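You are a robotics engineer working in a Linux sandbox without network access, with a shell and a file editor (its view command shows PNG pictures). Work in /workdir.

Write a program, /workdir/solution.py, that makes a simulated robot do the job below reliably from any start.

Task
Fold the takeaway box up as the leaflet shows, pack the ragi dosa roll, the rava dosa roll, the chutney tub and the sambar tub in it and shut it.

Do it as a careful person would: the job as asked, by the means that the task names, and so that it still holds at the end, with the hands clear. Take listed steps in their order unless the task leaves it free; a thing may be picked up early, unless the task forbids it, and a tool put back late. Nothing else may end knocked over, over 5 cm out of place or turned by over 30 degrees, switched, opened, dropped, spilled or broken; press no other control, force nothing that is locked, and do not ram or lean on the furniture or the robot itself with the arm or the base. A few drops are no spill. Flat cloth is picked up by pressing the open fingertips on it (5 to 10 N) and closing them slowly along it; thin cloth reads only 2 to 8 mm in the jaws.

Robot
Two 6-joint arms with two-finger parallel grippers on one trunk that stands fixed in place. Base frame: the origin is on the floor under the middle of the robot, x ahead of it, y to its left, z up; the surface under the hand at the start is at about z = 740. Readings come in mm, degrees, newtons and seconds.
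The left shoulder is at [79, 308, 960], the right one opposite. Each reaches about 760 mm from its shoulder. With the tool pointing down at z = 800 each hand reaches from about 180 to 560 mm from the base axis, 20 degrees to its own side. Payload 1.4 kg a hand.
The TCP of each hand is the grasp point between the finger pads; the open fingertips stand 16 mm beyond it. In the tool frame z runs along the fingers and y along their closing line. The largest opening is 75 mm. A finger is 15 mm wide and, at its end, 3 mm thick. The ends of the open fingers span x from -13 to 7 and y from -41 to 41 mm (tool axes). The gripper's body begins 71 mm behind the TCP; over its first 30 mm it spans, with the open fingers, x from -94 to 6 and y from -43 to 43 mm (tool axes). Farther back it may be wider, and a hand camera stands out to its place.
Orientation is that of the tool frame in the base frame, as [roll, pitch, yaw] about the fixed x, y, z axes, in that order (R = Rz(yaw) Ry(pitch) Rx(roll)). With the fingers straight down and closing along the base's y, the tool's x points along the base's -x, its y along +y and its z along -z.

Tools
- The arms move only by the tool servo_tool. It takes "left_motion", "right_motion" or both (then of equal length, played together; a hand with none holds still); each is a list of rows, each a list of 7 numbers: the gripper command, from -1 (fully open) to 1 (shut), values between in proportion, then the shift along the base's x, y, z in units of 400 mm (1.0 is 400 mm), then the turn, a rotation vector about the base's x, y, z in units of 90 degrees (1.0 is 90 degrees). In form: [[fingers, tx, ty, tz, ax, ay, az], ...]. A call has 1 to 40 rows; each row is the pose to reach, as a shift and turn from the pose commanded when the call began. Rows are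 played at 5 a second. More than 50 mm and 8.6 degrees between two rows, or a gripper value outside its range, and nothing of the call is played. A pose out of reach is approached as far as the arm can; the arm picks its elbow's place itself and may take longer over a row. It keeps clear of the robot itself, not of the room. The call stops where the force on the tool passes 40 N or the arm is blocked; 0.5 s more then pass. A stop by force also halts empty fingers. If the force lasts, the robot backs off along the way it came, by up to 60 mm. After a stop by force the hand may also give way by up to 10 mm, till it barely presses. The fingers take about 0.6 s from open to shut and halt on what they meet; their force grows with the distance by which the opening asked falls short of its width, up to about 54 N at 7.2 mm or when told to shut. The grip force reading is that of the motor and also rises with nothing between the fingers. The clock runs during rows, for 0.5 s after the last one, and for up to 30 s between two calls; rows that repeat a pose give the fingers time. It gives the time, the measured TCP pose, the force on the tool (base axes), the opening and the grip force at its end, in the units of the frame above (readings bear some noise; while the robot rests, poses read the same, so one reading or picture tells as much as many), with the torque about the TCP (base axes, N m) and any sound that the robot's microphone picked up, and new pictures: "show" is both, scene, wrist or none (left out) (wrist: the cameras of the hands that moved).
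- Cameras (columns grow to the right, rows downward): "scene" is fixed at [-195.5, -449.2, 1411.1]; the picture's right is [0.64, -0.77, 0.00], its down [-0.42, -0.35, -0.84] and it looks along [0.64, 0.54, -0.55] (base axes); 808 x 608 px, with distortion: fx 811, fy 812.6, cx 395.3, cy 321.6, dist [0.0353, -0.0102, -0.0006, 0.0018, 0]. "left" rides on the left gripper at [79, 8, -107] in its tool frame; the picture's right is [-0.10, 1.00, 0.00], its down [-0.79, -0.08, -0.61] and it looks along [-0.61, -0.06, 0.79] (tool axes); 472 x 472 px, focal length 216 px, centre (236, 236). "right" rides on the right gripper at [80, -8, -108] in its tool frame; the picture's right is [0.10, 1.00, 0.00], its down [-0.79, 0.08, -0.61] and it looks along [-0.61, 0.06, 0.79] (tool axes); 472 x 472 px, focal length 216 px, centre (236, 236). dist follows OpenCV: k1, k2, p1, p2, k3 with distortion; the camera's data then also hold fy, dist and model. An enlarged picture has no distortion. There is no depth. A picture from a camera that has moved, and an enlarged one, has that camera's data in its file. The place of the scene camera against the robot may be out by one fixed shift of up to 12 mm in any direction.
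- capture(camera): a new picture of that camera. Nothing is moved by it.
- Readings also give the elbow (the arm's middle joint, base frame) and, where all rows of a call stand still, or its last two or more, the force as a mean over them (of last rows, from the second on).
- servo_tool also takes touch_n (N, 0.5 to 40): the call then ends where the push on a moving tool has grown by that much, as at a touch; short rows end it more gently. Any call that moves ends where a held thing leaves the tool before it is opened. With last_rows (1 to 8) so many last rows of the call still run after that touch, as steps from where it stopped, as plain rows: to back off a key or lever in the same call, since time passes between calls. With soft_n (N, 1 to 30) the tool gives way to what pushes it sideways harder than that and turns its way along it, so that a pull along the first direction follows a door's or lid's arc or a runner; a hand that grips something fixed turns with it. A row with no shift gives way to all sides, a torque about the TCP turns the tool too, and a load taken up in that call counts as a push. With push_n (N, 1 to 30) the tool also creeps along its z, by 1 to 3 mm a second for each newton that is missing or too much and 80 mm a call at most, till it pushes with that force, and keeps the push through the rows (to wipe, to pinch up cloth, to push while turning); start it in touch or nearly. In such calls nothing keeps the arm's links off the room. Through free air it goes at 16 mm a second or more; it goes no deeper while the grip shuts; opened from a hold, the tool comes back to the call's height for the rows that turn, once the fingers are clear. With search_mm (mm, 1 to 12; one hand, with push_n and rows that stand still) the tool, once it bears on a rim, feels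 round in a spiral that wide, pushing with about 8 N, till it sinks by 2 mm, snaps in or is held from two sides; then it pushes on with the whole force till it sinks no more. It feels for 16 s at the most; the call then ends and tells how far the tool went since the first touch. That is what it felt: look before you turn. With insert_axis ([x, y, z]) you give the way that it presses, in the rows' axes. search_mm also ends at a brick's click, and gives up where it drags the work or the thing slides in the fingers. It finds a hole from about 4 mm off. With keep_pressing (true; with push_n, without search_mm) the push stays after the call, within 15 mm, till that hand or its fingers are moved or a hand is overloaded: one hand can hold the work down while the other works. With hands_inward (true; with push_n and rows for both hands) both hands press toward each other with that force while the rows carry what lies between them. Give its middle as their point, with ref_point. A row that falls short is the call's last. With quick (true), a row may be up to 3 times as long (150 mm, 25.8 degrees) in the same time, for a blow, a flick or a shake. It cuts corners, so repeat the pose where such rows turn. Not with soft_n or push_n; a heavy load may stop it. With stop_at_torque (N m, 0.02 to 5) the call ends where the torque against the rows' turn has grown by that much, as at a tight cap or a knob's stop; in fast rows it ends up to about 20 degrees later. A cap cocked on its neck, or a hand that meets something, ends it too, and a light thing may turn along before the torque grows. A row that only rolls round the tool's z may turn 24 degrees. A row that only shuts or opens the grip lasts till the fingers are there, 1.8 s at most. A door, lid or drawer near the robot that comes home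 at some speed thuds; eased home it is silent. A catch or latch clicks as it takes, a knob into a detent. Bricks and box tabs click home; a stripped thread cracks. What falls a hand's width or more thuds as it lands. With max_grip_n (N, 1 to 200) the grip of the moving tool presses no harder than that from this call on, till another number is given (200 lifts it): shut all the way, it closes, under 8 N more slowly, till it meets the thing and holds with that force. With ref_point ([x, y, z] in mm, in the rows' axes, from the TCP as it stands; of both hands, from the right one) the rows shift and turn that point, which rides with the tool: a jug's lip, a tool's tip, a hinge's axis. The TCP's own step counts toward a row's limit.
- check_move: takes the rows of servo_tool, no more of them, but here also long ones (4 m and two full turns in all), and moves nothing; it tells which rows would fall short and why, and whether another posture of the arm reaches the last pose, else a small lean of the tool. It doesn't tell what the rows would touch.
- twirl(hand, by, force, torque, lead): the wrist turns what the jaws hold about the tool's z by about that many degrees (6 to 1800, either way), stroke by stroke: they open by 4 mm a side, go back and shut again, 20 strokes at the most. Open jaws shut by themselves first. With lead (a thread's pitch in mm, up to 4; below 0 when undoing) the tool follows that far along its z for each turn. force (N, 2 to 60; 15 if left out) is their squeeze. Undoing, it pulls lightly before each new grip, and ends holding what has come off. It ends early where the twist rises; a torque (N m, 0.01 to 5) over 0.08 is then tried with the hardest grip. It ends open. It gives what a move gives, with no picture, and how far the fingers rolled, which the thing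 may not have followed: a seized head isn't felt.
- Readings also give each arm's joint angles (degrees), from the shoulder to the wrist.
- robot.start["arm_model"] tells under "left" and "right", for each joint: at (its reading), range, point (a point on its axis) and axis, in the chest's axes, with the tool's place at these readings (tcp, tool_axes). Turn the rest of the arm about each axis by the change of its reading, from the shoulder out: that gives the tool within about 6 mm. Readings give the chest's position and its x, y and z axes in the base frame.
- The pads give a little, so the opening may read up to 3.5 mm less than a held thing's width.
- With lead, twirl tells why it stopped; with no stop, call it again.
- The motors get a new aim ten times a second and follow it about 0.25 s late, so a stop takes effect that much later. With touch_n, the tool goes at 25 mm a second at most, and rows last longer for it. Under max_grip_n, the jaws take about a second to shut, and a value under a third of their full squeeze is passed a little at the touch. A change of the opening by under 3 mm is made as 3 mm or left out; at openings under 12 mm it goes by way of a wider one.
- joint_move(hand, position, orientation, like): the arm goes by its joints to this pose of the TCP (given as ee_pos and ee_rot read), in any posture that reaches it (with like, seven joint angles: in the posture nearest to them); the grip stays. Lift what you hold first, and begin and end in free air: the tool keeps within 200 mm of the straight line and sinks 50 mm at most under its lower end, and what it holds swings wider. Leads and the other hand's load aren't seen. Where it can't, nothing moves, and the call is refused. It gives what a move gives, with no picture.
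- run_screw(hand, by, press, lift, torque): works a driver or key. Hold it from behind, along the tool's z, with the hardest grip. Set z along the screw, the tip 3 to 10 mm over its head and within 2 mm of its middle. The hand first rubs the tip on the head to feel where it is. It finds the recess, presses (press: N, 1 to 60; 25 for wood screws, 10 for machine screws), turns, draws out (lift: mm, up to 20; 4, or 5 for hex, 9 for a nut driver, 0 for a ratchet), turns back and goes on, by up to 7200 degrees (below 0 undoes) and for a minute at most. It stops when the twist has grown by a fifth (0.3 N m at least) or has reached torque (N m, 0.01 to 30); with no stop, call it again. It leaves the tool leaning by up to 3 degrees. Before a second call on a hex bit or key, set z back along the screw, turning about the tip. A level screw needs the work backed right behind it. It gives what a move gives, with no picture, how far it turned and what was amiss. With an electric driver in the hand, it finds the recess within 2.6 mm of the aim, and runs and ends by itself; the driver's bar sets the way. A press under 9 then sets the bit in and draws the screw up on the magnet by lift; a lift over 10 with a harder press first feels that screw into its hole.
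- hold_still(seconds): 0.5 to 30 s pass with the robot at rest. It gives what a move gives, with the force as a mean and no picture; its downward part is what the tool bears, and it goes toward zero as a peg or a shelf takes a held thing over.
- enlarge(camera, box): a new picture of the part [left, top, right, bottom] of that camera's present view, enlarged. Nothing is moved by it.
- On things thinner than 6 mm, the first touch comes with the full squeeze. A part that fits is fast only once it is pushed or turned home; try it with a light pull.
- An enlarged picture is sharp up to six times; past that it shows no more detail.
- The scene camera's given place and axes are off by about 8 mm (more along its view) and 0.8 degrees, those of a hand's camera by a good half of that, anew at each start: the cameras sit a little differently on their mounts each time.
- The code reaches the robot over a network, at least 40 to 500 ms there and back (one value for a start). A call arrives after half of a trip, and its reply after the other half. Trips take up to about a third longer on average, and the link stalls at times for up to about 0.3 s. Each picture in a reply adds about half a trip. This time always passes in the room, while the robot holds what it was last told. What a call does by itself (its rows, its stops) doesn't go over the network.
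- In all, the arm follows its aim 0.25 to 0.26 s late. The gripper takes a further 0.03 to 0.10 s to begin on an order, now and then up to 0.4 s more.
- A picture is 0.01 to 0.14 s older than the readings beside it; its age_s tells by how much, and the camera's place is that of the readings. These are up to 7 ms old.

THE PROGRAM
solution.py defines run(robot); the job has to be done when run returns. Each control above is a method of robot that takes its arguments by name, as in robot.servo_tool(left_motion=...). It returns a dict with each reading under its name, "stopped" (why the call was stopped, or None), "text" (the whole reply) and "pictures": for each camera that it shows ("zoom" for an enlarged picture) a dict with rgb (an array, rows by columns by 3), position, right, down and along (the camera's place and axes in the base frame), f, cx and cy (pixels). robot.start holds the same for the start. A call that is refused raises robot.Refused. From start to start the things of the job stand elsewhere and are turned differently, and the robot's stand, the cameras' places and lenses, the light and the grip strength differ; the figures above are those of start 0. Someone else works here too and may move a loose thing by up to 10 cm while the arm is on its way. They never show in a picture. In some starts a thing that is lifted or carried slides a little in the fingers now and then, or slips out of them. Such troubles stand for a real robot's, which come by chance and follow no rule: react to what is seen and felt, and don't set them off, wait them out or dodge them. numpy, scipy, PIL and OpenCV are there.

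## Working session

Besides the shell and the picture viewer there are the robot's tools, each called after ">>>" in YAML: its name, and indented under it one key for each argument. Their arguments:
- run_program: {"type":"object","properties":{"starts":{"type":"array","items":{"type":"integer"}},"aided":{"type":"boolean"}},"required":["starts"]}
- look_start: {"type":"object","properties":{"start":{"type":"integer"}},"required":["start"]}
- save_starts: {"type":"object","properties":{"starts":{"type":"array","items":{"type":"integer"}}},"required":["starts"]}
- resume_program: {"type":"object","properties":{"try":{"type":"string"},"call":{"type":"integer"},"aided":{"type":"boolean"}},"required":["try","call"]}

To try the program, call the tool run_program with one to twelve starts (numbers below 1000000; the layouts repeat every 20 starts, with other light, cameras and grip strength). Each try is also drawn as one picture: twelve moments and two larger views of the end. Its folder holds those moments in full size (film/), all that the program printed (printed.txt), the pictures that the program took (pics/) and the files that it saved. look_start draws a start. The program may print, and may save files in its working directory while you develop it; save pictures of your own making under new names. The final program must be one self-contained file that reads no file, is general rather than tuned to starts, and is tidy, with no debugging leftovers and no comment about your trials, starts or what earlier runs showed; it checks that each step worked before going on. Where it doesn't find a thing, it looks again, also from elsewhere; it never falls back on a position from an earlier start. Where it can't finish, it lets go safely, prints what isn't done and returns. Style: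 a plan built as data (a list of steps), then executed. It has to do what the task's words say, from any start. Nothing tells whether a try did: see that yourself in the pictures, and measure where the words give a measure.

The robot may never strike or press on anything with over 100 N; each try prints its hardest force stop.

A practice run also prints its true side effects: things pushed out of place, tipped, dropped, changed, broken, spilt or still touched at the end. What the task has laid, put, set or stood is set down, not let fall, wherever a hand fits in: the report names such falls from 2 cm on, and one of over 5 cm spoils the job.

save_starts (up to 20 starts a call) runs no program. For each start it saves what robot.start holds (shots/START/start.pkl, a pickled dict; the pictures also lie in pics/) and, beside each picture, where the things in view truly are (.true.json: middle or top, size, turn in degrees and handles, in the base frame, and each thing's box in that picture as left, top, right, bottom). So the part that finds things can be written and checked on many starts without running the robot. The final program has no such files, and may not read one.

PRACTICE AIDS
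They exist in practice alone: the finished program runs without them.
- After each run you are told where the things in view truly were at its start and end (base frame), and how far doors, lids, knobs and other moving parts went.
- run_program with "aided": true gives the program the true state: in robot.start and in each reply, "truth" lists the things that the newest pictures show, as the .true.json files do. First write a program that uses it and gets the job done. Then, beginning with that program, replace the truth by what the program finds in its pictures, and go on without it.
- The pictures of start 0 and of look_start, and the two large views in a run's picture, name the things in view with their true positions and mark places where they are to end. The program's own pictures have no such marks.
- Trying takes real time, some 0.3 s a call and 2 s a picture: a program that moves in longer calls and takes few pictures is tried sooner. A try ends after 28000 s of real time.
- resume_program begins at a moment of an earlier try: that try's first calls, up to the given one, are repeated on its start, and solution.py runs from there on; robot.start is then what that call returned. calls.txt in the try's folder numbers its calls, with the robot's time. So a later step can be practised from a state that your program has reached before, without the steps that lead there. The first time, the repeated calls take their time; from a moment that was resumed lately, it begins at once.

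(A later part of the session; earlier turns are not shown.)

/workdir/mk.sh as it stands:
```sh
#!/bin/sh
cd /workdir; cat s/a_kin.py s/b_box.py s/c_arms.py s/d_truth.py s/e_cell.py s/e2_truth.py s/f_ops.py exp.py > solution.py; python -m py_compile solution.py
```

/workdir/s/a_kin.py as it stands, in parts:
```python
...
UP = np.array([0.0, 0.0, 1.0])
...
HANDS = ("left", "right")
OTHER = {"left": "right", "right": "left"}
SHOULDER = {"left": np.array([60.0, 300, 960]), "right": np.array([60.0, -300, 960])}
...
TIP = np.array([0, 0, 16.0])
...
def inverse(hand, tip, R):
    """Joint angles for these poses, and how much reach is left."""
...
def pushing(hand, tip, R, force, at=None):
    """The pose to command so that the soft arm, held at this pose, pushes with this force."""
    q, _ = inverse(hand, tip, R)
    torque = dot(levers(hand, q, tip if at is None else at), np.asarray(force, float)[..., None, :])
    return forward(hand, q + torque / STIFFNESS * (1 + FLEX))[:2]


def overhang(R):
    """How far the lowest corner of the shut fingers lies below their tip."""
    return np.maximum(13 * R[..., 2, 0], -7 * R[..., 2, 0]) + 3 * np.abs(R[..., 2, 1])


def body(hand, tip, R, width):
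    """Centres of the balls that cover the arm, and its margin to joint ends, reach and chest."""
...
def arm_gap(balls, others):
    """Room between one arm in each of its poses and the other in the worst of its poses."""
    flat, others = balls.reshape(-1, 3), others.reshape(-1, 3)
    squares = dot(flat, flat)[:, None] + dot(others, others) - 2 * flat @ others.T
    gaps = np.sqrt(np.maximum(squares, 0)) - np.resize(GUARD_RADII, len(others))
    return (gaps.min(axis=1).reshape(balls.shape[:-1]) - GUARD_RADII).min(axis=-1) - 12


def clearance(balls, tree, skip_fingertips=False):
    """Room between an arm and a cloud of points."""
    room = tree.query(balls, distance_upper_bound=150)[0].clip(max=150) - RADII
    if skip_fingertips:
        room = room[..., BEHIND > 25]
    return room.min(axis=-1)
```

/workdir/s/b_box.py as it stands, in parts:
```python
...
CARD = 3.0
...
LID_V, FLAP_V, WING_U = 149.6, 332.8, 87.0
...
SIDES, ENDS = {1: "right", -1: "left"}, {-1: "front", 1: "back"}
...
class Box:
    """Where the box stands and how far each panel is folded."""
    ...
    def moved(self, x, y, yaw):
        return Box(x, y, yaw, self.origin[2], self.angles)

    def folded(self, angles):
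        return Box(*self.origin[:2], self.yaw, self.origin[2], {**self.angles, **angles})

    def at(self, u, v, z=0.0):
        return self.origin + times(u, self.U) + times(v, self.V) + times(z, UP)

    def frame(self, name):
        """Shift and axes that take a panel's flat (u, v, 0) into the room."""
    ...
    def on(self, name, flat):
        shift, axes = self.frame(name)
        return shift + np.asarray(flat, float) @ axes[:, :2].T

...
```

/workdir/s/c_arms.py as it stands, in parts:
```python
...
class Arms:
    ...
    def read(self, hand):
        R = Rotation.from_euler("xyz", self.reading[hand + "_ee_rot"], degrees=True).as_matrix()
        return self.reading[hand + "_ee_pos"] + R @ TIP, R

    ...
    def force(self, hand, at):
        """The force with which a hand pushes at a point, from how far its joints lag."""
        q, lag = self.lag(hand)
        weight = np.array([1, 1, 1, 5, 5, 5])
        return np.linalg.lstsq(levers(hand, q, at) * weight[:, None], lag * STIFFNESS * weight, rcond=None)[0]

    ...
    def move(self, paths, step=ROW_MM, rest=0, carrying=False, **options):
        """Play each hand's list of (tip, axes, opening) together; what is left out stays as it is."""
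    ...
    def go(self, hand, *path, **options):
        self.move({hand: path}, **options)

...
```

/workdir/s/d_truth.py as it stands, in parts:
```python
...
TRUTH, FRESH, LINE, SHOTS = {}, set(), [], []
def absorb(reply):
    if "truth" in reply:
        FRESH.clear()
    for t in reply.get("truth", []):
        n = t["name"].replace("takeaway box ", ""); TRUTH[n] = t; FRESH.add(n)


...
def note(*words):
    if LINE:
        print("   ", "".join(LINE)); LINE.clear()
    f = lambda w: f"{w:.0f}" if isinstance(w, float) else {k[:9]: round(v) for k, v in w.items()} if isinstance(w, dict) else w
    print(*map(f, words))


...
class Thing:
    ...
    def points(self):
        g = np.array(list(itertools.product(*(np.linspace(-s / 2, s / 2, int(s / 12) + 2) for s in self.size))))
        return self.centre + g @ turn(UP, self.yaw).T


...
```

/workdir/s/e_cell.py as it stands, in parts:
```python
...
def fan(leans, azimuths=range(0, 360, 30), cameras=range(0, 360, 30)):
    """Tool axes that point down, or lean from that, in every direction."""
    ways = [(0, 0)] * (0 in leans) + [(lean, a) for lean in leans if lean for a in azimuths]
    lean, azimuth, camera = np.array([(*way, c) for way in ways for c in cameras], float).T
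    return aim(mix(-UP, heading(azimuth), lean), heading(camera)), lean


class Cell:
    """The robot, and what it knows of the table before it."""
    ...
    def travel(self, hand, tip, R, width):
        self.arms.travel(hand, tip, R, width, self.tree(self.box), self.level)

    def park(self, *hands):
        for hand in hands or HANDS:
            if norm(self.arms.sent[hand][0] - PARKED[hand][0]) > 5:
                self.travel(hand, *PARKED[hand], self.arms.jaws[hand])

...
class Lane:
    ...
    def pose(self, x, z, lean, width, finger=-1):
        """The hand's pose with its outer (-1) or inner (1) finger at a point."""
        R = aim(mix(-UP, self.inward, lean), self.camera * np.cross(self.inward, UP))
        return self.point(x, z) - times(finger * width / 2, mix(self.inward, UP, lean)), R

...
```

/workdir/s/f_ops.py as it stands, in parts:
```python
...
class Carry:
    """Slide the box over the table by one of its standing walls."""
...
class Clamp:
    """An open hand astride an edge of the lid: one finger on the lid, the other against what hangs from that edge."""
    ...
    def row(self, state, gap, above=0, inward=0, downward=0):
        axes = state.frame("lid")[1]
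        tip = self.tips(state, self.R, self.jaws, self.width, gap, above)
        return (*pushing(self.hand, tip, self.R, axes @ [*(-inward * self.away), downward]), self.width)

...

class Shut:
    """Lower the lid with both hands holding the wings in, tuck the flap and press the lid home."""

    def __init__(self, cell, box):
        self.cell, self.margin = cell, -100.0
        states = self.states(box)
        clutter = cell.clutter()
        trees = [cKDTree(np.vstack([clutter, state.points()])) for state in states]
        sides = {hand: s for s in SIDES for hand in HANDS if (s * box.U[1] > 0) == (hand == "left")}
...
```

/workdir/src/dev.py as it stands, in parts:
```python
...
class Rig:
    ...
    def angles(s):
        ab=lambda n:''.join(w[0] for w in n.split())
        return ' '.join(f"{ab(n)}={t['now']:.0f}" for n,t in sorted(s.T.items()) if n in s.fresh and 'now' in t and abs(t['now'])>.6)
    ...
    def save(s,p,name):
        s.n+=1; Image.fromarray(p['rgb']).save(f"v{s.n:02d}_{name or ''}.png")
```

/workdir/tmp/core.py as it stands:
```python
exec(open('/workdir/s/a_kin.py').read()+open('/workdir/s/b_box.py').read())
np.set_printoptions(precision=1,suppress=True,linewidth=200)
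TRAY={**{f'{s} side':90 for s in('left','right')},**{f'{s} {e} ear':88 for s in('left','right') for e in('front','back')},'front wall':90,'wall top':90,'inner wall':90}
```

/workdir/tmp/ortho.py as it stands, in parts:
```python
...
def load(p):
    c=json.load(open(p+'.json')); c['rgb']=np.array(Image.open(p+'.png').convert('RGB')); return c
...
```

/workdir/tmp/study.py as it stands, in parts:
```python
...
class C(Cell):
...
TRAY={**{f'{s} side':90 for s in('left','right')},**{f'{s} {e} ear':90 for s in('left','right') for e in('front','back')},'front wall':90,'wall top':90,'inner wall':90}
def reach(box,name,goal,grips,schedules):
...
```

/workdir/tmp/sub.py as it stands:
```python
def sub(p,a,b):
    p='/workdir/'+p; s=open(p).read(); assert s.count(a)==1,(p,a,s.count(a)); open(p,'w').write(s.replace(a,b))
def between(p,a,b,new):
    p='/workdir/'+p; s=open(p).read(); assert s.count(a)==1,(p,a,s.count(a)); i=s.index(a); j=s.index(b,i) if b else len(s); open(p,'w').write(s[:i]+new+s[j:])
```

>>> resume_program:
  try: "059_start5"
  call: 538
  aided: true

```text
start 5: the program ran to its end; ended at 1260 s after 24 calls; force stops 0; side effects: dosa box lid is still touched; picture: runs/061_start5/film.png
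truly, at the start (base frame, mm): takeaway box middle [407.0, 28.0, 741.0], turned 161.0 degrees; ragi dosa roll middle [550.0, -489.0, 756.0], turned -71.0 degrees; takeaway box inside top [406.0, 26.0, 743.0], turned 161.0 degrees; rava dosa roll middle [568.0, -547.0, 756.0], turned -74.0 degrees; chutney tub middle [325.0, 354.0, 754.0], turned 168.0 degrees; sambar tub middle [636.0, 238.0, 754.0], turned 30.0 degrees; takeaway box lid middle [328.0, -200.0, 741.0], turned to 0.0 degrees (shut 90.0, open 0.0); takeaway box lid flap middle [290.0, -308.0, 741.0], turned to 0.0 degrees (shut 90.0, open 0.0); takeaway box left lid wing middle [428.0, -239.0, 741.0], turned to 0.0 degrees (shut 90.0, open 0.0); takeaway box right lid wing middle [224.0, -168.0, 741.0], turned to 0.0 degrees (shut 90.0, open 0.0); takeaway box back wall middle [366.0, -89.0, 741.0], turned to -0.0 degrees (shut 90.0, open 0.0); takeaway box left back ear middle [478.0, -127.0, 742.0], turned to 0.0 degrees (shut 90.0, open 0.0); takeaway box right back ear middle [255.0, -50.0, 742.0], turned to 0.0 degrees (shut 90.0, open 0.0); takeaway box right front ear middle [335.0, 182.0, 741.0], turned to 0.0 degrees (shut 90.0, open 0.0); takeaway box left side middle [518.0, -11.0, 741.0], turned to -0.0 degrees (shut 90.0, open 0.0); takeaway box right side middle [295.0, 66.0, 741.0], turned to -0.0 degrees (shut 90.0, open 0.0)
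truly, at the end (base frame, mm): takeaway box middle [308.0, -19.0, 741.0], turned -82.0 degrees; ragi dosa roll middle [319.0, -84.0, 755.0], turned -81.0 degrees; takeaway box inside top [309.0, -18.0, 743.0], turned -82.0 degrees; rava dosa roll middle [310.0, -43.0, 755.0], turned -81.0 degrees; chutney tub middle [339.0, 35.0, 757.0], turned -52.0 degrees; sambar tub middle [270.0, 15.0, 757.0], turned -41.0 degrees; takeaway box left lid wing middle [296.0, 68.0, 780.0], turned to 88.5 degrees (shut 90.0, open 0.0); takeaway box left side middle [295.0, 72.0, 768.0], turned to 91.0 degrees (shut 90.0, open 0.0); takeaway box lid middle [313.0, -18.0, 801.0], turned to 86.6 degrees (shut 90.0, open 0.0); takeaway box right lid wing middle [320.0, -105.0, 780.0], turned to 87.8 degrees (shut 90.0, open 0.0); takeaway box right side middle [320.0, -110.0, 768.0], turned to 89.0 degrees (shut 90.0, open 0.0); takeaway box wall top middle [215.0, -32.0, 795.0], turned to 86.4 degrees (shut 90.0, open 0.0); takeaway box lid flap middle [206.0, -33.0, 793.0], turned to 42.5 degrees (shut 90.0, open 0.0); takeaway box inner wall middle [219.0, -31.0, 769.0], turned to 92.8 degrees (shut 90.0, open 0.0); takeaway box front wall middle [212.0, -32.0, 768.0], turned to 89.5 degrees (shut 90.0, open 0.0); takeaway box left back ear middle [391.0, 56.0, 767.0], turned to 89.6 degrees (shut 90.0, open 0.0)
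truly, parts that move: takeaway box lid turns from 90 (shut) to 0 (open) degrees: 0 at the start, 0 to 86.6 on the way, 86.6 at the end; takeaway box lid flap turns from 90 (shut) to 0 (open) degrees: 0 at the start, 0 to 74.5 on the way, 42.5 at the end; takeaway box left lid wing turns from 90 (shut) to 0 (open) degrees: 0 at the start, 0 to 91.4 on the way, 88.5 at the end; takeaway box right lid wing turns from 90 (shut) to 0 (open) degrees: 0 at the start, 0 to 89.5 on the way, 87.8 at the end; takeaway box back wall turns from 90 (shut) to 0 (open) degrees: -0 at the start, -0 to 90.5 on the way, 89.3 at the end; takeaway box left back ear turns from 90 (shut) to 0 (open) degrees: 0 at the start, 0 to 90 on the way, 89.6 at the end; takeaway box right back ear turns from 90 (shut) to 0 (open) degrees: 0 at the start, 0 to 90.2 on the way, 90.2 at the end; takeaway box right front ear turns from 90 (shut) to 0 (open) degrees: 0 at the start, 0 to 89.6 on the way, 89.6 at the end
t=1226 [338. -11.] -77 fw=90 wt=86 iw=93 bw=20 l=25 lf=74 rs=89 rlw=78 rfe=88 rbe=90 ls=91 llw=72 lfe=88 lbe=88
arrange Shut [338. -11. -77.] 19 None
shut 15 left right [(60, [0.25, -0.43, -0.87]), (45, [-0.13, 0.48, -0.87]), (45, [0.17, 0.3, -0.94])]
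one bw=66 iw=93 lbe=89 llw=72 ls=91 l=43 lf=74 rbe=90 rlw=78 wt=86 [338.0, -11.0] [-17.4 -25.5  12.6]
two bw=64 lbe=89 llw=84 ls=91 l=46 lf=74 rbe=90 rlw=90 rs=89 wt=86 [337.0, -24.0] [  1.4 -22.2  15.5] [ 2.  -9.4 24.7]
down bw=78 lbe=89 llw=90 ls=91 l=47 lf=74 rbe=90 rlw=90 rs=89 wt=86 [328.0, -9.0] [  1.5 -15.7  22.4] [-1.1  2.4 32.7]
down bw=90 lbe=90 llw=91 ls=91 l=51 lf=74 rbe=90 rlw=90 rs=89 wt=86 [317.0, -12.0] [ 1.8 -7.5 26.2] [-1.6 11.5 31. ]
down iw=93 lbe=90 llw=91 ls=91 l=67 lf=74 rbe=90 rlw=90 rs=89 wt=86 [313.0, -16.0] [ 3.2  0.3 26.5] [-1.4 19.5 26.5]
left bw=90 iw=93 lbe=90 llw=90 ls=91 l=68 lf=74 rlw=87 rs=89 wt=86 [308.0, -19.0] [-8.5  4.5 33.5]
ready bw=90 iw=93 lbe=90 llw=90 ls=91 l=73 lf=74 rlw=88 rs=89 wt=86 [308.0, -19.0] [11.2 21.4 23.3]
tuck bw=89 iw=93 lbe=90 llw=90 ls=91 l=76 lf=74 rlw=88 rs=89 wt=86 [308.0, -19.0] [14.3 -3.8 27.2]
tuck iw=93 lbe=90 llw=89 ls=91 l=81 lf=72 rbe=90 rlw=88 rs=89 wt=86 [308.0, -19.0] [14.  -8.9 22.5]
tuck iw=93 lbe=90 llw=88 ls=91 l=87 lf=43 rbe=90 rlw=88 rs=89 wt=86 [308.0, -19.0] [13.5 -9.7 16.3]
end
```

```bash
cd /workdir; ls runs/061_start5 runs/061_start5/film; tail -30 runs/061_start5/calls.txt
```

```text
runs/061_start5:
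calls.txt
film
film.png
log.pkl
pics
printed.txt
shot001.pkl
shot002.pkl
solution.py
z.png

runs/061_start5/film:
00_1204s.png
01_1204s.png
02_1204s.png
03_1204s.png
04_1204s.png
05_1204s.png
06_1260s.png
07_1260s.png
08_1260s.png
09_1260s.png
10_1260s.png
11_1260s.png
533 1194.7 s servo_tool
534 1200.3 s servo_tool
535 1200.7 s capture
536 1202.6 s servo_tool
537 1204.3 s servo_tool
538 1206.4 s servo_tool
539 1208.5 s servo_tool
540 1213.2 s servo_tool
541 1216.1 s servo_tool
542 1216.6 s capture
543 1219.7 s servo_tool
544 1222.6 s servo_tool
545 1223.0 s capture
546 1226.2 s servo_tool
547 1229.7 s servo_tool
548 1233.9 s servo_tool
549 1236.7 s servo_tool
550 1238.4 s servo_tool
551 1240.1 s servo_tool
552 1242.2 s servo_tool
553 1244.3 s servo_tool
554 1246.4 s servo_tool
555 1247.9 s servo_tool
556 1250.0 s servo_tool
557 1252.1 s servo_tool
558 1253.8 s servo_tool
559 1255.8 s servo_tool
560 1257.3 s servo_tool
561 1258.8 s servo_tool
562 1259.2 s enlarge
```

View /workdir/runs/061_start5/film.png

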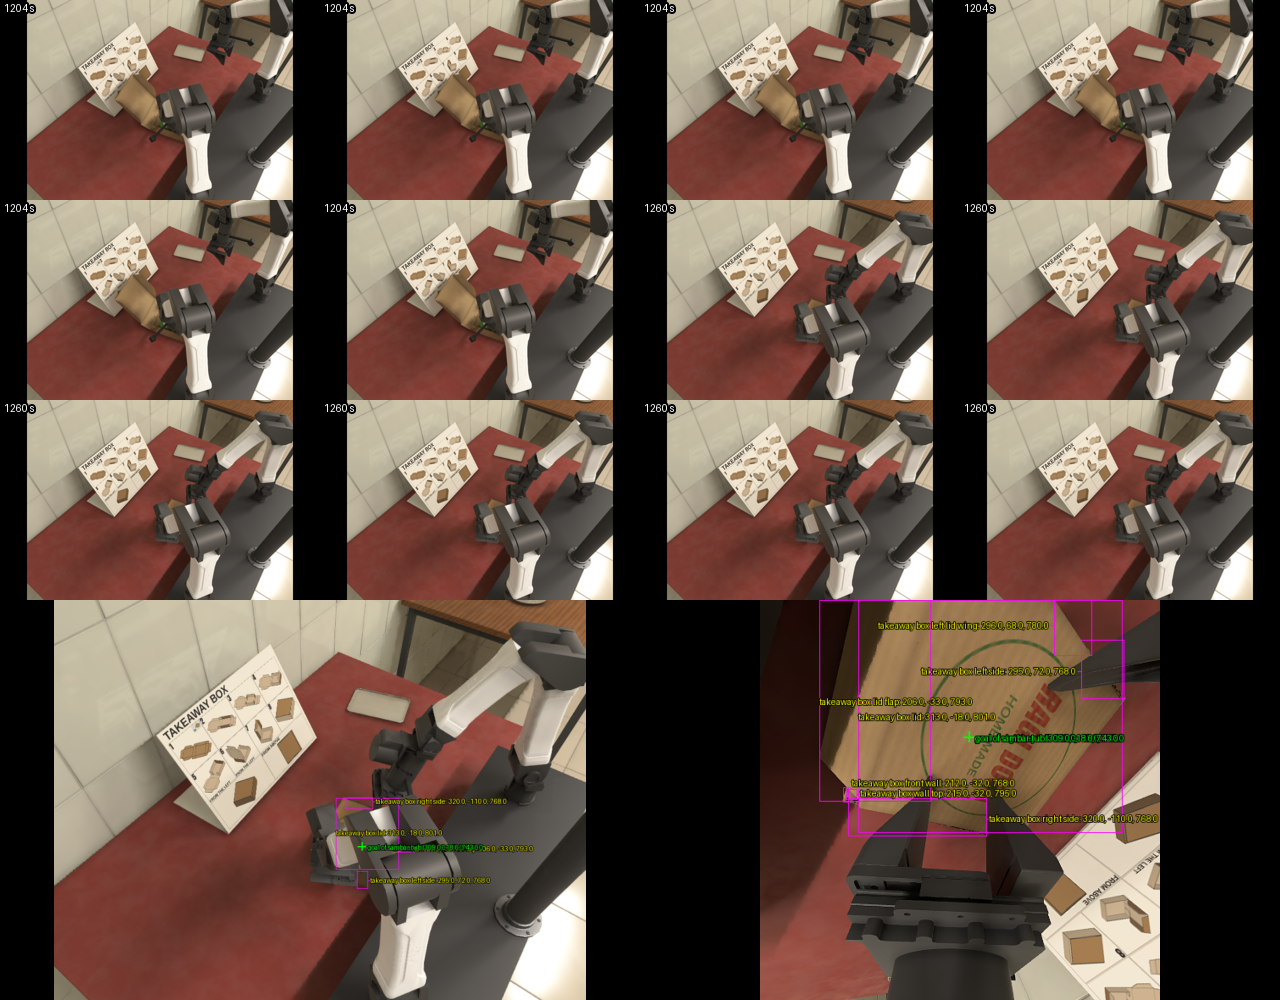

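```bash
cd /workdir; cat > exp.py <<'E'
@guarded
def run(robot):
    cell=Cell(robot); arms=cell.arms; absorb(robot.start)
    b=TRUTH["takeaway box"]
    cell.box=Box(*b["centre"][:2],b["yaw"],740,{"left side":90,"right side":90,"front wall":90,"wall top":90,"inner wall":90,"back wall":90,"lid":67,
       "left lid wing":90,"right lid wing":90,"lid flap":74,**{f'{s} {e} ear':88 for s in('left','right') for e in('front','back')}})
    note(cell.angles())
    for k in (10,25,45,70):
        if k==10: P={h:arms.read(h) for h in HANDS}
        arms.move({h:[(P[h][0]-P[h][1][:,2]*k+UP*k*0.3,)] for h in HANDS},step=10,rest=2)
        note(k,cell.angles(),TRUTH["takeaway box"]["centre"])
    cell.park()
    cell.survey()
    Image.fromarray(robot.enlarge(camera="scene",box=[300,230,620,470])["pictures"]["zoom"]["rgb"]).save("z.png")
E
./mk.sh
```

```text
(no output)
```

>>> resume_program:
  try: "061_start5"
  call: 554
  aided: true

```text
start 5: the program ran to its end; ended at 1272 s after 13 calls; force stops 0; side effects: none; picture: runs/062_start5/film.png
truly, at the start (base frame, mm): takeaway box middle [407.0, 28.0, 741.0], turned 161.0 degrees; ragi dosa roll middle [550.0, -489.0, 756.0], turned -71.0 degrees; takeaway box inside top [406.0, 26.0, 743.0], turned 161.0 degrees; rava dosa roll middle [568.0, -547.0, 756.0], turned -74.0 degrees; chutney tub middle [325.0, 354.0, 754.0], turned 168.0 degrees; sambar tub middle [636.0, 238.0, 754.0], turned 30.0 degrees; takeaway box lid middle [328.0, -200.0, 741.0], turned to 0.0 degrees (shut 90.0, open 0.0); takeaway box lid flap middle [290.0, -308.0, 741.0], turned to 0.0 degrees (shut 90.0, open 0.0); takeaway box left lid wing middle [428.0, -239.0, 741.0], turned to 0.0 degrees (shut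 90.0, open 0.0); takeaway box right lid wing middle [224.0, -168.0, 741.0], turned to 0.0 degrees (shut 90.0, open 0.0); takeaway box back wall middle [366.0, -89.0, 741.0], turned to -0.0 degrees (shut 90.0, open 0.0); takeaway box left back ear middle [478.0, -127.0, 742.0], turned to 0.0 degrees (shut 90.0, open 0.0); takeaway box right back ear middle [255.0, -50.0, 742.0], turned to 0.0 degrees (shut 90.0, open 0.0); takeaway box right front ear middle [335.0, 182.0, 741.0], turned to 0.0 degrees (shut 90.0, open 0.0); takeaway box left side middle [518.0, -11.0, 741.0], turned to -0.0 degrees (shut 90.0, open 0.0); takeaway box right side middle [295.0, 66.0, 741.0], turned to -0.0 degrees (shut 90.0, open 0.0)
truly, at the end (base frame, mm): takeaway box middle [305.0, -19.0, 741.0], turned -82.0 degrees; rava dosa roll middle [308.0, -44.0, 755.0], turned -80.0 degrees; sambar tub middle [266.0, 14.0, 757.0], turned -41.0 degrees; takeaway box right lid wing middle [329.0, -105.0, 837.0], turned to 86.9 degrees (shut 90.0, open 0.0); takeaway box right side middle [318.0, -110.0, 768.0], turned to 89.0 degrees (shut 90.0, open 0.0); takeaway box left lid wing middle [303.0, 69.0, 837.0], turned to 89.5 degrees (shut 90.0, open 0.0); steel dosa platter middle [559.0, -518.0, 744.0], turned -73.0 degrees; takeaway box left side middle [291.0, 71.0, 768.0], turned to 91.3 degrees (shut 90.0, open 0.0); takeaway box lid flap middle [243.0, -28.0, 895.0], turned to 74.3 degrees (shut 90.0, open 0.0); takeaway box left back ear middle [388.0, 55.0, 767.0], turned to 89.5 degrees (shut 90.0, open 0.0); takeaway box lid middle [332.0, -15.0, 851.0], turned to 54.6 degrees (shut 90.0, open 0.0); takeaway box wall top middle [212.0, -33.0, 795.0], turned to 86.4 degrees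 (shut 90.0, open 0.0); takeaway box inner wall middle [216.0, -32.0, 769.0], turned to 92.8 degrees (shut 90.0, open 0.0); takeaway box front wall middle [209.0, -33.0, 768.0], turned to 89.5 degrees (shut 90.0, open 0.0); takeaway box back wall middle [402.0, -5.0, 768.0], turned to 87.1 degrees (shut 90.0, open 0.0)
truly, parts that move: takeaway box lid turns from 90 (shut) to 0 (open) degrees: 0 at the start, 0 to 67.2 on the way, 54.6 at the end; takeaway box lid flap turns from 90 (shut) to 0 (open) degrees: 0 at the start, 0 to 74.5 on the way, 74.3 at the end; takeaway box left lid wing turns from 90 (shut) to 0 (open) degrees: 0 at the start, 0 to 91.4 on the way, 89.5 at the end; takeaway box right lid wing turns from 90 (shut) to 0 (open) degrees: 0 at the start, 0 to 89.5 on the way, 86.9 at the end; takeaway box back wall turns from 90 (shut) to 0 (open) degrees: -0 at the start, -0 to 89.6 on the way, 87.1 at the end; takeaway box left back ear turns from 90 (shut) to 0 (open) degrees: 0 at the start, 0 to 90 on the way, 89.5 at the end; takeaway box right back ear turns from 90 (shut) to 0 (open) degrees: 0 at the start, 0 to 90.2 on the way, 90.2 at the end; takeaway box right front ear turns from 90 (shut) to 0 (open) degrees: 0 at the start, 0 to 89.6 on the way, 89.6 at the end
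iw=93 lbe=90 llw=91 ls=91 l=67 lf=74 rbe=90 rfe=90 rlw=90 rs=89 wt=86
10 iw=93 lbe=90 llw=90 ls=91 l=61 lf=74 rbe=90 rfe=90 rlw=87 rs=89 wt=86 [305.0, -19.0, 741.0]
25 iw=93 lbe=90 llw=90 ls=91 l=55 lf=74 rbe=90 rfe=90 rlw=87 rs=89 wt=86 [305.0, -19.0, 741.0]
45 iw=93 lbe=90 llw=90 ls=91 l=55 lf=74 rbe=90 rfe=90 rlw=87 rs=89 wt=86 [305.0, -19.0, 741.0]
70 iw=93 lbe=90 llw=90 ls=91 l=55 lf=74 rbe=90 rfe=90 rlw=87 rs=89 wt=86 [305.0, -19.0, 741.0]
t=1272 [305. -19.] -82 fw=90 wt=90 iw=90 bw=87 l=55 lf=74 rs=89 rlw=87 rfe=90 rbe=90 ls=91 llw=90 lfe=88 lbe=90
end
```

```bash
cd /workdir; python3 - <<'E'
s=open('s/f_ops.py').read()
i=s.index('class Shut:')
s=s[:i]+'''class Lower:
    """Lower the lid with both hands holding the wings in, till the wings are between the sides."""

    def __init__(self, cell, box):
        self.cell, self.margin = cell, -100.0
        states = self.states(box)
        clutter = cell.clutter()
        trees = [cKDTree(np.vstack([clutter, state.points()])) for state in states]
        sides = {hand: s for s in SIDES for hand in HANDS if (s * box.U[1] > 0) == (hand == "left")}
        for first in HANDS:
            clamps = [Clamp(hand, f"{SIDES[sides[hand]]} lid wing", states[skip:], (sides[hand] * WING_U, LID_V + 125),
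                            trees[skip:]) for skip, hand in enumerate((first, OTHER[first]))]
            margin = min(clamp.margin for clamp in clamps)
            if margin > max(self.margin, 0):
                margin = min(margin, arm_gap(clamps[1].balls[-1], clamps[0].balls[-1]) + 10)
                if margin > self.margin:
                    self.margin, self.clamps = margin, clamps

    @staticmethod
    def states(box):
        inside = {f"{side} lid wing": 90 for side in SIDES.values()}
        return [box, box.folded({"back wall": 68, "lid": max(box.angles["lid"] + 5, 40)})] + [
            box.folded({"back wall": a, "lid": b, **inside}) for a, b in ((80, 44), (88, 52), (90, 67))]

    def run(self):
        cell, arms, (first, second) = self.cell, self.cell.arms, self.clamps
        states = self.states(cell.box)
        cell.travel(first.hand, *first.row(states[0], 70, 20))
        arms.go(first.hand, first.row(states[0], 18, 18), first.row(states[1], 18), step=15)
        cell.box = states[1]
        cell.travel(second.hand, *second.row(states[1], 70, 15))
        arms.go(second.hand, second.row(states[1], 18, 8), step=15)
        arms.move({c.hand: [c.row(states[1], 0, 0, 3)] for c in self.clamps}, step=10, rest=1)
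        for state in states[2:]:
            arms.move({c.hand: [c.row(state, -2, 0, 4, 1.5)] for c in self.clamps}, step=10, rest=1)
        cell.box = states[-1].folded({"lid": 55})
        arms.move({c.hand: [c.row(states[-1], 8), c.row(cell.box, 25, 15), c.row(cell.box, 60, 30)] for c in self.clamps}, step=15)


class Shut:
    """One hand presses the lid down while the other tucks the flap in behind the front wall."""
    AXES, LEANS = fan((15, 28, 40, 52), range(0, 360, 20), range(0, 360, 30))

    def __init__(self, cell, box):
        self.cell, self.margin, best = cell, -100.0, -1e9
        states = self.states(box)
        clutter = cell.clutter()
        trees = [cKDTree(np.vstack([clutter, state.points()])) for state in states]
        for hand in HANDS:
            s = np.sign(box.U @ SHOULDER[hand] - box.U @ SHOULDER[OTHER[hand]])
            way = [box.at(s * 30, v, z) for v, z in ((-150, 75), (-125, 70), (-84, 66))]
            tuck_R, tuck_margin, tuck_balls = self.stances(hand, way, trees[:3])
            self_spot = (-s * 35, LID_V + 125)
            way = [self.on_lid(state, self_spot) for state in states]
            press_R, press_margin, press_balls = self.stances(OTHER[hand], way, trees)
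            for i in range(min(len(tuck_R), 25) * (len(press_R) > 0)):
                margin = np.minimum(np.minimum(press_margin, tuck_margin[i]), arm_gap(press_balls[:, 2], tuck_balls[i, 2]) + 10)
                score = np.minimum(margin, 25) + 12 * press_R[:, :, 2] @ -UP
                j = np.argmax(score)
                if score[j] > best:
                    best, self.margin, self.hand, self.u, self.spot = score[j], margin[j], hand, s * 30, self_spot
                    self.tuck_R, self.press_R = tuck_R[i], press_R[j]

    def stances(self, hand, way, trees):
        """The tool axes with which shut fingers can follow a way, best first, with their margins and balls."""
        balls, margin = body(hand, np.array(way)[None], self.AXES[:, None], 0)
        keep = margin.min(axis=1) > 0
        balls, margin = balls[keep], margin[keep].min(axis=1) + 4
        for i, tree in enumerate(trees):
            margin = np.minimum(margin, 3 * clearance(balls[:, i], tree, True) + 18)
        aside = balls[:, -1, -7:, 1].mean(axis=1) * np.sign(SHOULDER[hand][1])
        order = np.argsort(-np.minimum(margin, 22) - 0.1 * aside)
        return self.AXES[keep][order], margin[order], balls[order]

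    @staticmethod
    def states(box):
        return [box] + [box.folded({"back wall": 88, "lid": b, "lid flap": f}) for b, f in ((73, 74), (75, 100), (90, 90))]

    @staticmethod
    def on_lid(state, spot, above=0):
        return state.on("lid", spot) - (CARD / 2 + above) * state.frame("lid")[1][:, 2]

    def press(self, lid, newtons, above=0):
        state = self.cell.box.folded({"back wall": 89, "lid": lid})
        tip = self.on_lid(state, self.spot, above) + UP * overhang(self.press_R)
        return (*pushing(OTHER[self.hand], tip, self.press_R, newtons * state.frame("lid")[1][:, 2]), 0)

    def tuck(self, v, z, newtons=0):
        box = self.cell.box
        return (*pushing(self.hand, box.at(self.u, v, z + overhang(self.tuck_R)), self.tuck_R, newtons * box.V), 0)

    def run(self):
        cell, arms, tucker, presser = self.cell, self.cell.arms, self.hand, OTHER[self.hand]
        note("shut", self.margin, tucker, self.tuck_R[:, 2].round(2).tolist(), self.press_R[:, 2].round(2).tolist())

        def tell(tag):
            note(tag, cell.angles(), TRUTH["takeaway box"]["centre"][:2], *[((arms.pose(h)[0] - cell.box.origin) @ np.c_[cell.box.U, cell.box.V, UP]) for h in (tucker, presser)],
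                 arms.force(presser, arms.pose(presser)[0]), arms.sounds)

        start = cell.box.angles["lid"]
        cell.travel(presser, *self.press(start, 0, 45))
        arms.go(presser, self.press(start, 0, 5), self.press(64, 3), self.press(72, 4), step=12, rest=1)
        cell.box = cell.box.folded({"lid": 72})
        tell("lid")
        cell.travel(tucker, *self.tuck(-150, 75))
        arms.go(tucker, self.tuck(-110, 66), self.tuck(-84, 64, 3), step=8, rest=2)
        tell("flap")
        for lid in (77, 82):
            arms.go(presser, self.press(lid, 5), step=6, rest=1)
            tell("in")
        arms.go(tucker, self.tuck(-110, 68), self.tuck(-150, 85), step=15)
        tell("off")
        for lid, newtons in ((86, 6), (90, 7), (90, 14)):
            arms.go(presser, self.press(lid, newtons), step=6, rest=2)
            tell("home")
        arms.go(presser, self.press(90, 0), self.press(90, 0, 20), self.press(90, 0, 70), step=12)
        cell.box = cell.box.folded({"back wall": 90, "lid": 90, "lid flap": 90})
        tell("free")
'''
open('s/f_ops.py','w').write(s)
E
cat > exp.py <<'E'
@guarded
def run(robot):
    cell=Cell(robot); arms=cell.arms; absorb(robot.start)
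    cell.box=Box(305,-19,-82,740,{"left side":90,"right side":90,"front wall":90,"wall top":90,"inner wall":90,"back wall":87,"lid":55,
       "left lid wing":90,"right lid wing":90,"lid flap":74,**{f'{s} {e} ear':88 for s in('left','right') for e in('front','back')}})
    w=Shut(cell,cell.box); note(w.margin)
    w.run()
    cell.park()
    cell.survey()
    Image.fromarray(robot.enlarge(camera="scene",box=[300,230,620,470])["pictures"]["zoom"]["rgb"]).save("z.png")
E
./mk.sh; cat tmp/study.py | head -30; tail -3 runs/062_start5/calls.txt
cat > tmp/t1.py <<'E'
import sys; sys.path.insert(0,'/workdir/tmp')
from study import *
A={**TRAY,"back wall":87,"lid":55,"left lid wing":90,"right lid wing":90,"lid flap":74}
t=time.time()
for yaw in (278,270,255,240,225,210,180):
    print(yaw,[round(float(Shut(C,Box(x,y,yaw,740,A)).margin)) for x,y in ((285,0),(305,-19),(325,0),(345,0),(365,0),(385,0))])
print(time.time()-t)
E
python3 tmp/t1.py
```

```text
import sys,time
src=open('/workdir/solution.py').read(); exec(src)
class C(Cell):
    def __init__(s):
        s.level=740.; s.things={}; s.fixtures=np.array([[2000.,0,0]]); s.table_edge=0
TRAY={**{f'{s} side':90 for s in('left','right')},**{f'{s} {e} ear':90 for s in('left','right') for e in('front','back')},'front wall':90,'wall top':90,'inner wall':90}
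def reach(box,name,goal,grips,schedules):
    best=(0,0,None)
    g=GripFold.__new__(GripFold); g.name=name
    for si,schedule in enumerate(schedules):
        angles=np.r_[np.arange(0,goal-4,8),goal]
        states=[{o:f+(l-f)*k for o,(f,l) in schedule.items()}|{name:a} for a,k in zip(angles,np.linspace(0,1,len(angles)))]
        fr=g.frames(box,states)
        for hand in HANDS:
            for gi,grip in enumerate(grips):
                tips,R=g.poses(fr,grip); m=body(hand,tips,R,3)[1]; r=body(hand,tips[0]-50*R[0,:,2],R[0],48)[1]
                m=np.minimum.accumulate(np.minimum(m,r+2)); c=np.sum(m>6)-1
                if c>0 and (angles[c-1],m[c])>best[:2]: best=(angles[c-1],m[c],f'{hand[0]}{gi}{si}')
    return best
if __name__=='__main__':
  b0=float(sys.argv[1])
  for what in ('wing1','wing-1','flap'):
    print(what)
    for yaw in (150,180,210,240,270,300):
        row=f'{yaw}'
        for x in (320,370,420):
            for y in (-80,0,80):
                box=Box(x,y,yaw,740,{**TRAY,'back wall':43,'lid':b0})
                if what=='flap':
                    grips=[(np.array([u,FLAP_V+22]),aim(mix(np.array([0,-1.,0]),np.array([-np.sign(u),0,0.]),sl),np.array([c,0,0.]))) for c in (1,-1) for u,sl in ((1,0),(40,25),(-40,25))]
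565 1268.8 s capture
566 1271.6 s servo_tool
567 1272.0 s enlargeTraceback (most recent call last):
  File "/workdir/tmp/t1.py", line 6, in <module>
    print(yaw,[round(float(Shut(C,Box(x,y,yaw,740,A)).margin)) for x,y in ((285,0),(305,-19),(325,0),(345,0),(365,0),(385,0))])
                           ~~~~^^^^^^^^^^^^^^^^^^^^^^
  File "<string>", line 1315, in __init__
TypeError: Cell.clutter() missing 1 required positional argument: 'self'
```

```bash
cd /workdir; sed -i 's/Shut(C,/Shut(C(),/' tmp/t1.py; python3 tmp/t1.py
```

```text
278 [-100, -100, -100, 1, 1, 6]
270 [-100, -100, -100, -2, -1, -1]
255 [-100, -100, -15, 1, 2, 10]
240 [-100, -1, 5, 9, 18, 25]
225 [13, 19, 28, 26, 27, 29]
210 [27, 36, 29, 32, 34, 35]
180 [33, 45, 25, 28, 30, 32]
8.23619818687439
```

```bash
cd /workdir; python3 - <<'E'
import sys; sys.path.insert(0,'tmp')
from sub import *
s=open('s/f_ops.py').read()
s=s.replace("((-150, 75), (-125, 70), (-84, 66))]","((-120, 110), (-118, 68), (-84, 66))]").replace("self.stances(hand, way, trees[:3])","self.stances(hand, way, [trees[1], trees[1], trees[2]])")
s=s.replace("self.tuck(-150, 75))","self.tuck(-122, 110))").replace("arms.go(tucker, self.tuck(-110, 66), self.tuck(-84, 64, 3), step=8, rest=2)","arms.go(tucker, self.tuck(-118, 66), self.tuck(-84, 64, 3), step=10, rest=2)").replace("self.tuck(-150, 85)","self.tuck(-122, 110)")
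open('s/f_ops.py','w').write(s)
E
./mk.sh; python3 tmp/t1.py; cat > tmp/t2.py <<'E'
import sys; sys.path.insert(0,'/workdir/tmp')
from study import *
for a,b in ((21,25),(40,35)):
  A={**TRAY,"back wall":a,"lid":b,"left lid wing":75,"right lid wing":75,"lid flap":74}
  for yaw in (270,255,240,225,210):
    print(a,yaw,[round(float(Lower(C(),Box(x,y,yaw,740,A)).margin)) for x,y in ((305,0),(325,0),(345,0),(365,0),(385,0),(405,0),(325,40),(365,40),(325,-40),(365,-40))])
E
python3 tmp/t2.py
```

```text
278 [-100, -8, 4, 4, 10, 18]
270 [-100, -100, 6, 6, 7, 15]
255 [-100, 4, 4, 4, 15, 25]
240 [6, 6, 15, 18, 26, 34]
225 [20, 25, 28, 26, 27, 29]
210 [25, 36, 29, 32, 34, 35]
180 [33, 45, 25, 28, 30, 32]
9.991408109664917
21 270 [9, 11, 8, 2, -100, -100, 11, -100, 9, 2]
21 255 [9, 8, 9, 9, 9, 5, 8, 9, 8, 9]
21 240 [9, 9, 10, 10, 5, 1, 9, 10, 9, 10]
21 225 [11, 5, 5, -100, -100, -100, 7, 2, 5, -100]
21 210 [1, -100, -100, -100, -100, -100, 2, -100, -100, -100]
40 270 [22, 15, 14, 14, 3, 3, 14, 14, 14, 14]
40 255 [25, 29, 22, 22, 22, 17, 30, 22, 22, 22]
40 240 [25, 22, 22, 13, 5, 1, 25, 21, 22, 10]
40 225 [14, 5, 5, -100, -100, -100, 7, 2, 5, -100]
40 210 [1, -100, -100, -100, -100, -100, 2, -100, -100, -100]
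```

```bash
cd /workdir; python3 - <<'E'
s=open('s/f_ops.py').read()
s=s.replace("""                if margin > self.margin:
                    self.margin, self.clamps = margin, clamps
""","""                if margin > self.margin:
                    self.margin, self.clamps = margin, clamps
        if self.margin > 0:
            drawn = states[-1].moved(*(box.origin - self.SLIDE * box.V)[:2], box.yaw)
            self.margin = min(self.margin, Shut(cell, drawn.folded({"lid": 55})).margin + 4)
""").replace('''between the sides."""
''','''between the sides."""
    SLIDE = 25.0  # how far the lid draws the box along
''')
open('s/f_ops.py','w').write(s)
E
cat > exp.py <<'E'
@guarded
def run(robot):
    cell=Cell(robot); arms=cell.arms; absorb(robot.start)
    cell.box=Box(340,-13,283,740,{"left side":90,"right side":90,"front wall":90,"wall top":90,"inner wall":90,"back wall":21,"lid":25,
       "left lid wing":75,"right lid wing":75,"lid flap":74,**{f'{s} {e} ear':88 for s in('left','right') for e in('front','back')}})
    cell.survey()
    c=Carry(cell,cell.box,np.array((365,-10,243))); note(c.margin); c.run(); cell.park(); cell.survey()
    w=Lower(cell,cell.box); note(w.margin); w.run(); cell.park(); cell.survey()
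    w=Shut(cell,cell.box); note(w.margin); w.run()
    cell.park()
    cell.survey()
    Image.fromarray(robot.enlarge(camera="scene",box=[300,230,620,470])["pictures"]["zoom"]["rgb"]).save("z.png")
E
./mk.sh
```

```text
(no output)
```

>>> resume_program:
  try: "061_start5"
  call: 546
  aided: true

```text
start 5: the program ran to its end; ended at 1282 s after 23 calls; force stops 0; side effects: dosa box lid is still touched; picture: runs/063_start5/film.png
truly, at the start (base frame, mm): takeaway box middle [407.0, 28.0, 741.0], turned 161.0 degrees; ragi dosa roll middle [550.0, -489.0, 756.0], turned -71.0 degrees; takeaway box inside top [406.0, 26.0, 743.0], turned 161.0 degrees; rava dosa roll middle [568.0, -547.0, 756.0], turned -74.0 degrees; chutney tub middle [325.0, 354.0, 754.0], turned 168.0 degrees; sambar tub middle [636.0, 238.0, 754.0], turned 30.0 degrees; takeaway box lid middle [328.0, -200.0, 741.0], turned to 0.0 degrees (shut 90.0, open 0.0); takeaway box lid flap middle [290.0, -308.0, 741.0], turned to 0.0 degrees (shut 90.0, open 0.0); takeaway box left lid wing middle [428.0, -239.0, 741.0], turned to 0.0 degrees (shut 90.0, open 0.0); takeaway box right lid wing middle [224.0, -168.0, 741.0], turned to 0.0 degrees (shut 90.0, open 0.0); takeaway box back wall middle [366.0, -89.0, 741.0], turned to -0.0 degrees (shut 90.0, open 0.0); takeaway box left back ear middle [478.0, -127.0, 742.0], turned to 0.0 degrees (shut 90.0, open 0.0); takeaway box right back ear middle [255.0, -50.0, 742.0], turned to 0.0 degrees (shut 90.0, open 0.0); takeaway box right front ear middle [335.0, 182.0, 741.0], turned to 0.0 degrees (shut 90.0, open 0.0); takeaway box left side middle [518.0, -11.0, 741.0], turned to -0.0 degrees (shut 90.0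, open 0.0); takeaway box right side middle [295.0, 66.0, 741.0], turned to -0.0 degrees (shut 90.0, open 0.0)
truly, at the end (base frame, mm): takeaway box middle [368.0, 10.0, 741.0], turned -109.0 degrees; ragi dosa roll middle [347.0, -53.0, 755.0], turned -108.0 degrees; takeaway box inside top [369.0, 10.0, 743.0], turned -109.0 degrees; rava dosa roll middle [358.0, -13.0, 755.0], turned -108.0 degrees; chutney tub middle [419.0, 44.0, 757.0], turned -79.0 degrees; sambar tub middle [350.0, 57.0, 757.0], turned -69.0 degrees; takeaway box right lid wing middle [400.0, -98.0, 873.0], turned to 78.1 degrees (shut 90.0, open 0.0); takeaway box left lid wing middle [462.0, 76.0, 873.0], turned to 72.1 degrees (shut 90.0, open 0.0); takeaway box lid middle [450.0, -19.0, 877.0], turned to 43.0 degrees (shut 90.0, open 0.0); takeaway box lid flap middle [401.0, -1.0, 961.0], turned to 74.3 degrees (shut 90.0, open 0.0); takeaway box right back ear middle [435.0, -80.0, 768.0], turned to 90.1 degrees (shut 90.0, open 0.0); takeaway box right side middle [337.0, -77.0, 768.0], turned to 89.0 degrees (shut 90.0, open 0.0); takeaway box back wall middle [469.0, -25.0, 766.0], turned to 66.4 degrees (shut 90.0, open 0.0); takeaway box left side middle [398.0, 96.0, 768.0], turned to 91.3 degrees (shut 90.0, open 0.0); takeaway box left back ear middle [477.0, 37.0, 767.0], turned to 88.8 degrees (shut 90.0, open 0.0); takeaway box wall top middle [279.0, 41.0, 795.0], turned to 85.6 degrees (shut 90.0, open 0.0)
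truly, parts that move: takeaway box lid turns from 90 (shut) to 0 (open) degrees: 0 at the start, 0 to 43 on the way, 43 at the end; takeaway box lid flap turns from 90 (shut) to 0 (open) degrees: 0 at the start, 0 to 74.5 on the way, 74.3 at the end; takeaway box left lid wing turns from 90 (shut) to 0 (open) degrees: 0 at the start, 0 to 72.1 on the way, 72.1 at the end; takeaway box right lid wing turns from 90 (shut) to 0 (open) degrees: 0 at the start, 0 to 78.1 on the way, 78.1 at the end; takeaway box back wall turns from 90 (shut) to 0 (open) degrees: -0 at the start, -0 to 66.6 on the way, 66.4 at the end; takeaway box left back ear turns from 90 (shut) to 0 (open) degrees: 0 at the start, 0 to 88.8 on the way, 88.8 at the end; takeaway box right back ear turns from 90 (shut) to 0 (open) degrees: 0 at the start, 0 to 90.2 on the way, 90.1 at the end; takeaway box right front ear turns from 90 (shut) to 0 (open) degrees: 0 at the start, 0 to 89.6 on the way, 89.6 at the end
t=1239 [338. -11.] -77 fw=90 wt=86 iw=93 bw=20 l=25 lf=74 rs=89 rlw=78 rfe=88 rbe=90 ls=91 llw=72 lfe=88 lbe=88
21
t=1271 [366.  -3.] -116 fw=90 wt=86 iw=94 bw=19 l=24 lf=74 rs=89 rlw=78 rfe=88 rbe=90 ls=91 llw=72 lfe=88 lbe=88
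15
TROUBLE the left hand fell short
end
```

```bash
cd /workdir; cat tmp/lg.py; tail -12 runs/063_start5/calls.txt; python3 - <<'E'
import pickle,sys
sys.path.insert(0,'tmp')
from study import *
L=pickle.load(open('runs/063_start5/log.pkl','rb'))
for rows,r in L[-4:]:
    print(r['t'],r['stopped'])
    for h,w in rows.items():
        tips=np.array([x[0] for x in w]); R=np.array([x[1] for x in w]); q,reach=inverse(h,tips,R)
        print(h,len(w),tips[-1],np.degrees(q[-1]),reach.min(),body(h,tips,R,w[-1][2])[1].min(), r[h+'_ee_pos'])
    if len(rows)==1:
        o=OTHER[h]; Ro=Rotation.from_euler('xyz',r[o+'_ee_rot'],degrees=True).as_matrix(); print(' gap',arm_gap(body(h,tips,R,w[-1][2])[0],body(o,r[o+'_ee_pos']+Ro@TIP,Ro,60)[0]).round())
E
```

```text
import sys,pickle,glob
exec(open('/workdir/tmp/core.py').read()); exec(open('/workdir/s/c_arms.py').read())
d=glob.glob(f'/workdir/runs/{int(sys.argv[1]):03d}_*')[0]; L=pickle.load(open(d+'/log.pkl','rb'))
a,b=float(sys.argv[2]),float(sys.argv[3]); names=sys.argv[4:]
A=Arms.__new__(Arms); A.sent={}
for rows,r in L:
    A.reading=r
    for h in rows: A.sent[h]=rows[h][-1][:2]
    if not a<=r['t']<=b: continue
    o=f"{r['t']:.0f}"
    for h in rows:
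        p,R=A.pose(h); o+=f" {h[0]}{p.round().astype(int)} f{A.force(h,p).round().astype(int)} r{np.round(r[h+'_wrist_force']).astype(int)} w{r[h+'_width']:.0f}"
    T={t['name'].replace('takeaway box ',''):t for t in r.get('truth',[])}
    if 'takeaway box' in T: t=T['takeaway box']; o+=f" B{t['centre'][0]:.0f},{t['centre'][1]:.0f},{t['yaw']:.0f},{t['tilt']}"
    for n,t in T.items():
        ab=''.join(w[0] for w in n.split())
        if ab in names and 'now' in t: o+=f" {ab}{t['now']:.0f}"
    print(o,(r['stopped'] or '')[:50],r.get('heard',''))
558 1252.1 s servo_tool
559 1253.7 s servo_tool
560 1258.2 s servo_tool
561 1261.3 s servo_tool
562 1261.7 s capture
563 1265.0 s servo_tool
564 1267.7 s servo_tool
565 1268.2 s capture
566 1271.1 s servo_tool
567 1274.3 s servo_tool
568 1278.6 s servo_tool
569 1281.6 s servo_tool
1271.1 None
right 9 [ 290. -400.  900.] [-20.1   6.2 112.9  61.   -0.  -20.1] 66.16319202379924 26.793245368047117 [289.4, -397.6, 915.8]
 gap [456. 488. 505. 510. 515. 518. 520. 521. 522.]
1274.3 None
right 9 [ 530.  -230.3  810.7] [-3.4 40.4 92.7 25.9 22.  45.7] 117.60338884776434 61.358154846948814 [523.4, -237.2, 825.5]
 gap [526. 529. 532. 534. 536. 537. 537. 536. 527.]
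1278.6 None
right 17 [ 399.7 -108.9  897. ] [ 17.3   7.8 119.5  25.6  13.4  65.6] 99.13484722288831 99.13484722288831 [397.2, -116.7, 911.2]
 gap [517. 506. 495. 485. 476. 468. 460. 452. 445. 438. 431. 425. 419. 414. 408. 404. 399.]
1281.6 None
left 11 [490.5  90.9 898.5] [-10.5  74.2  13.8  95.8 -39.9 -18. ] 0.0 -15.551812061157221 [497.2, 150.9, 918.3]
 gap [400. 390. 378. 363. 336. 307. 276. 246. 214. 178. 158.]
```

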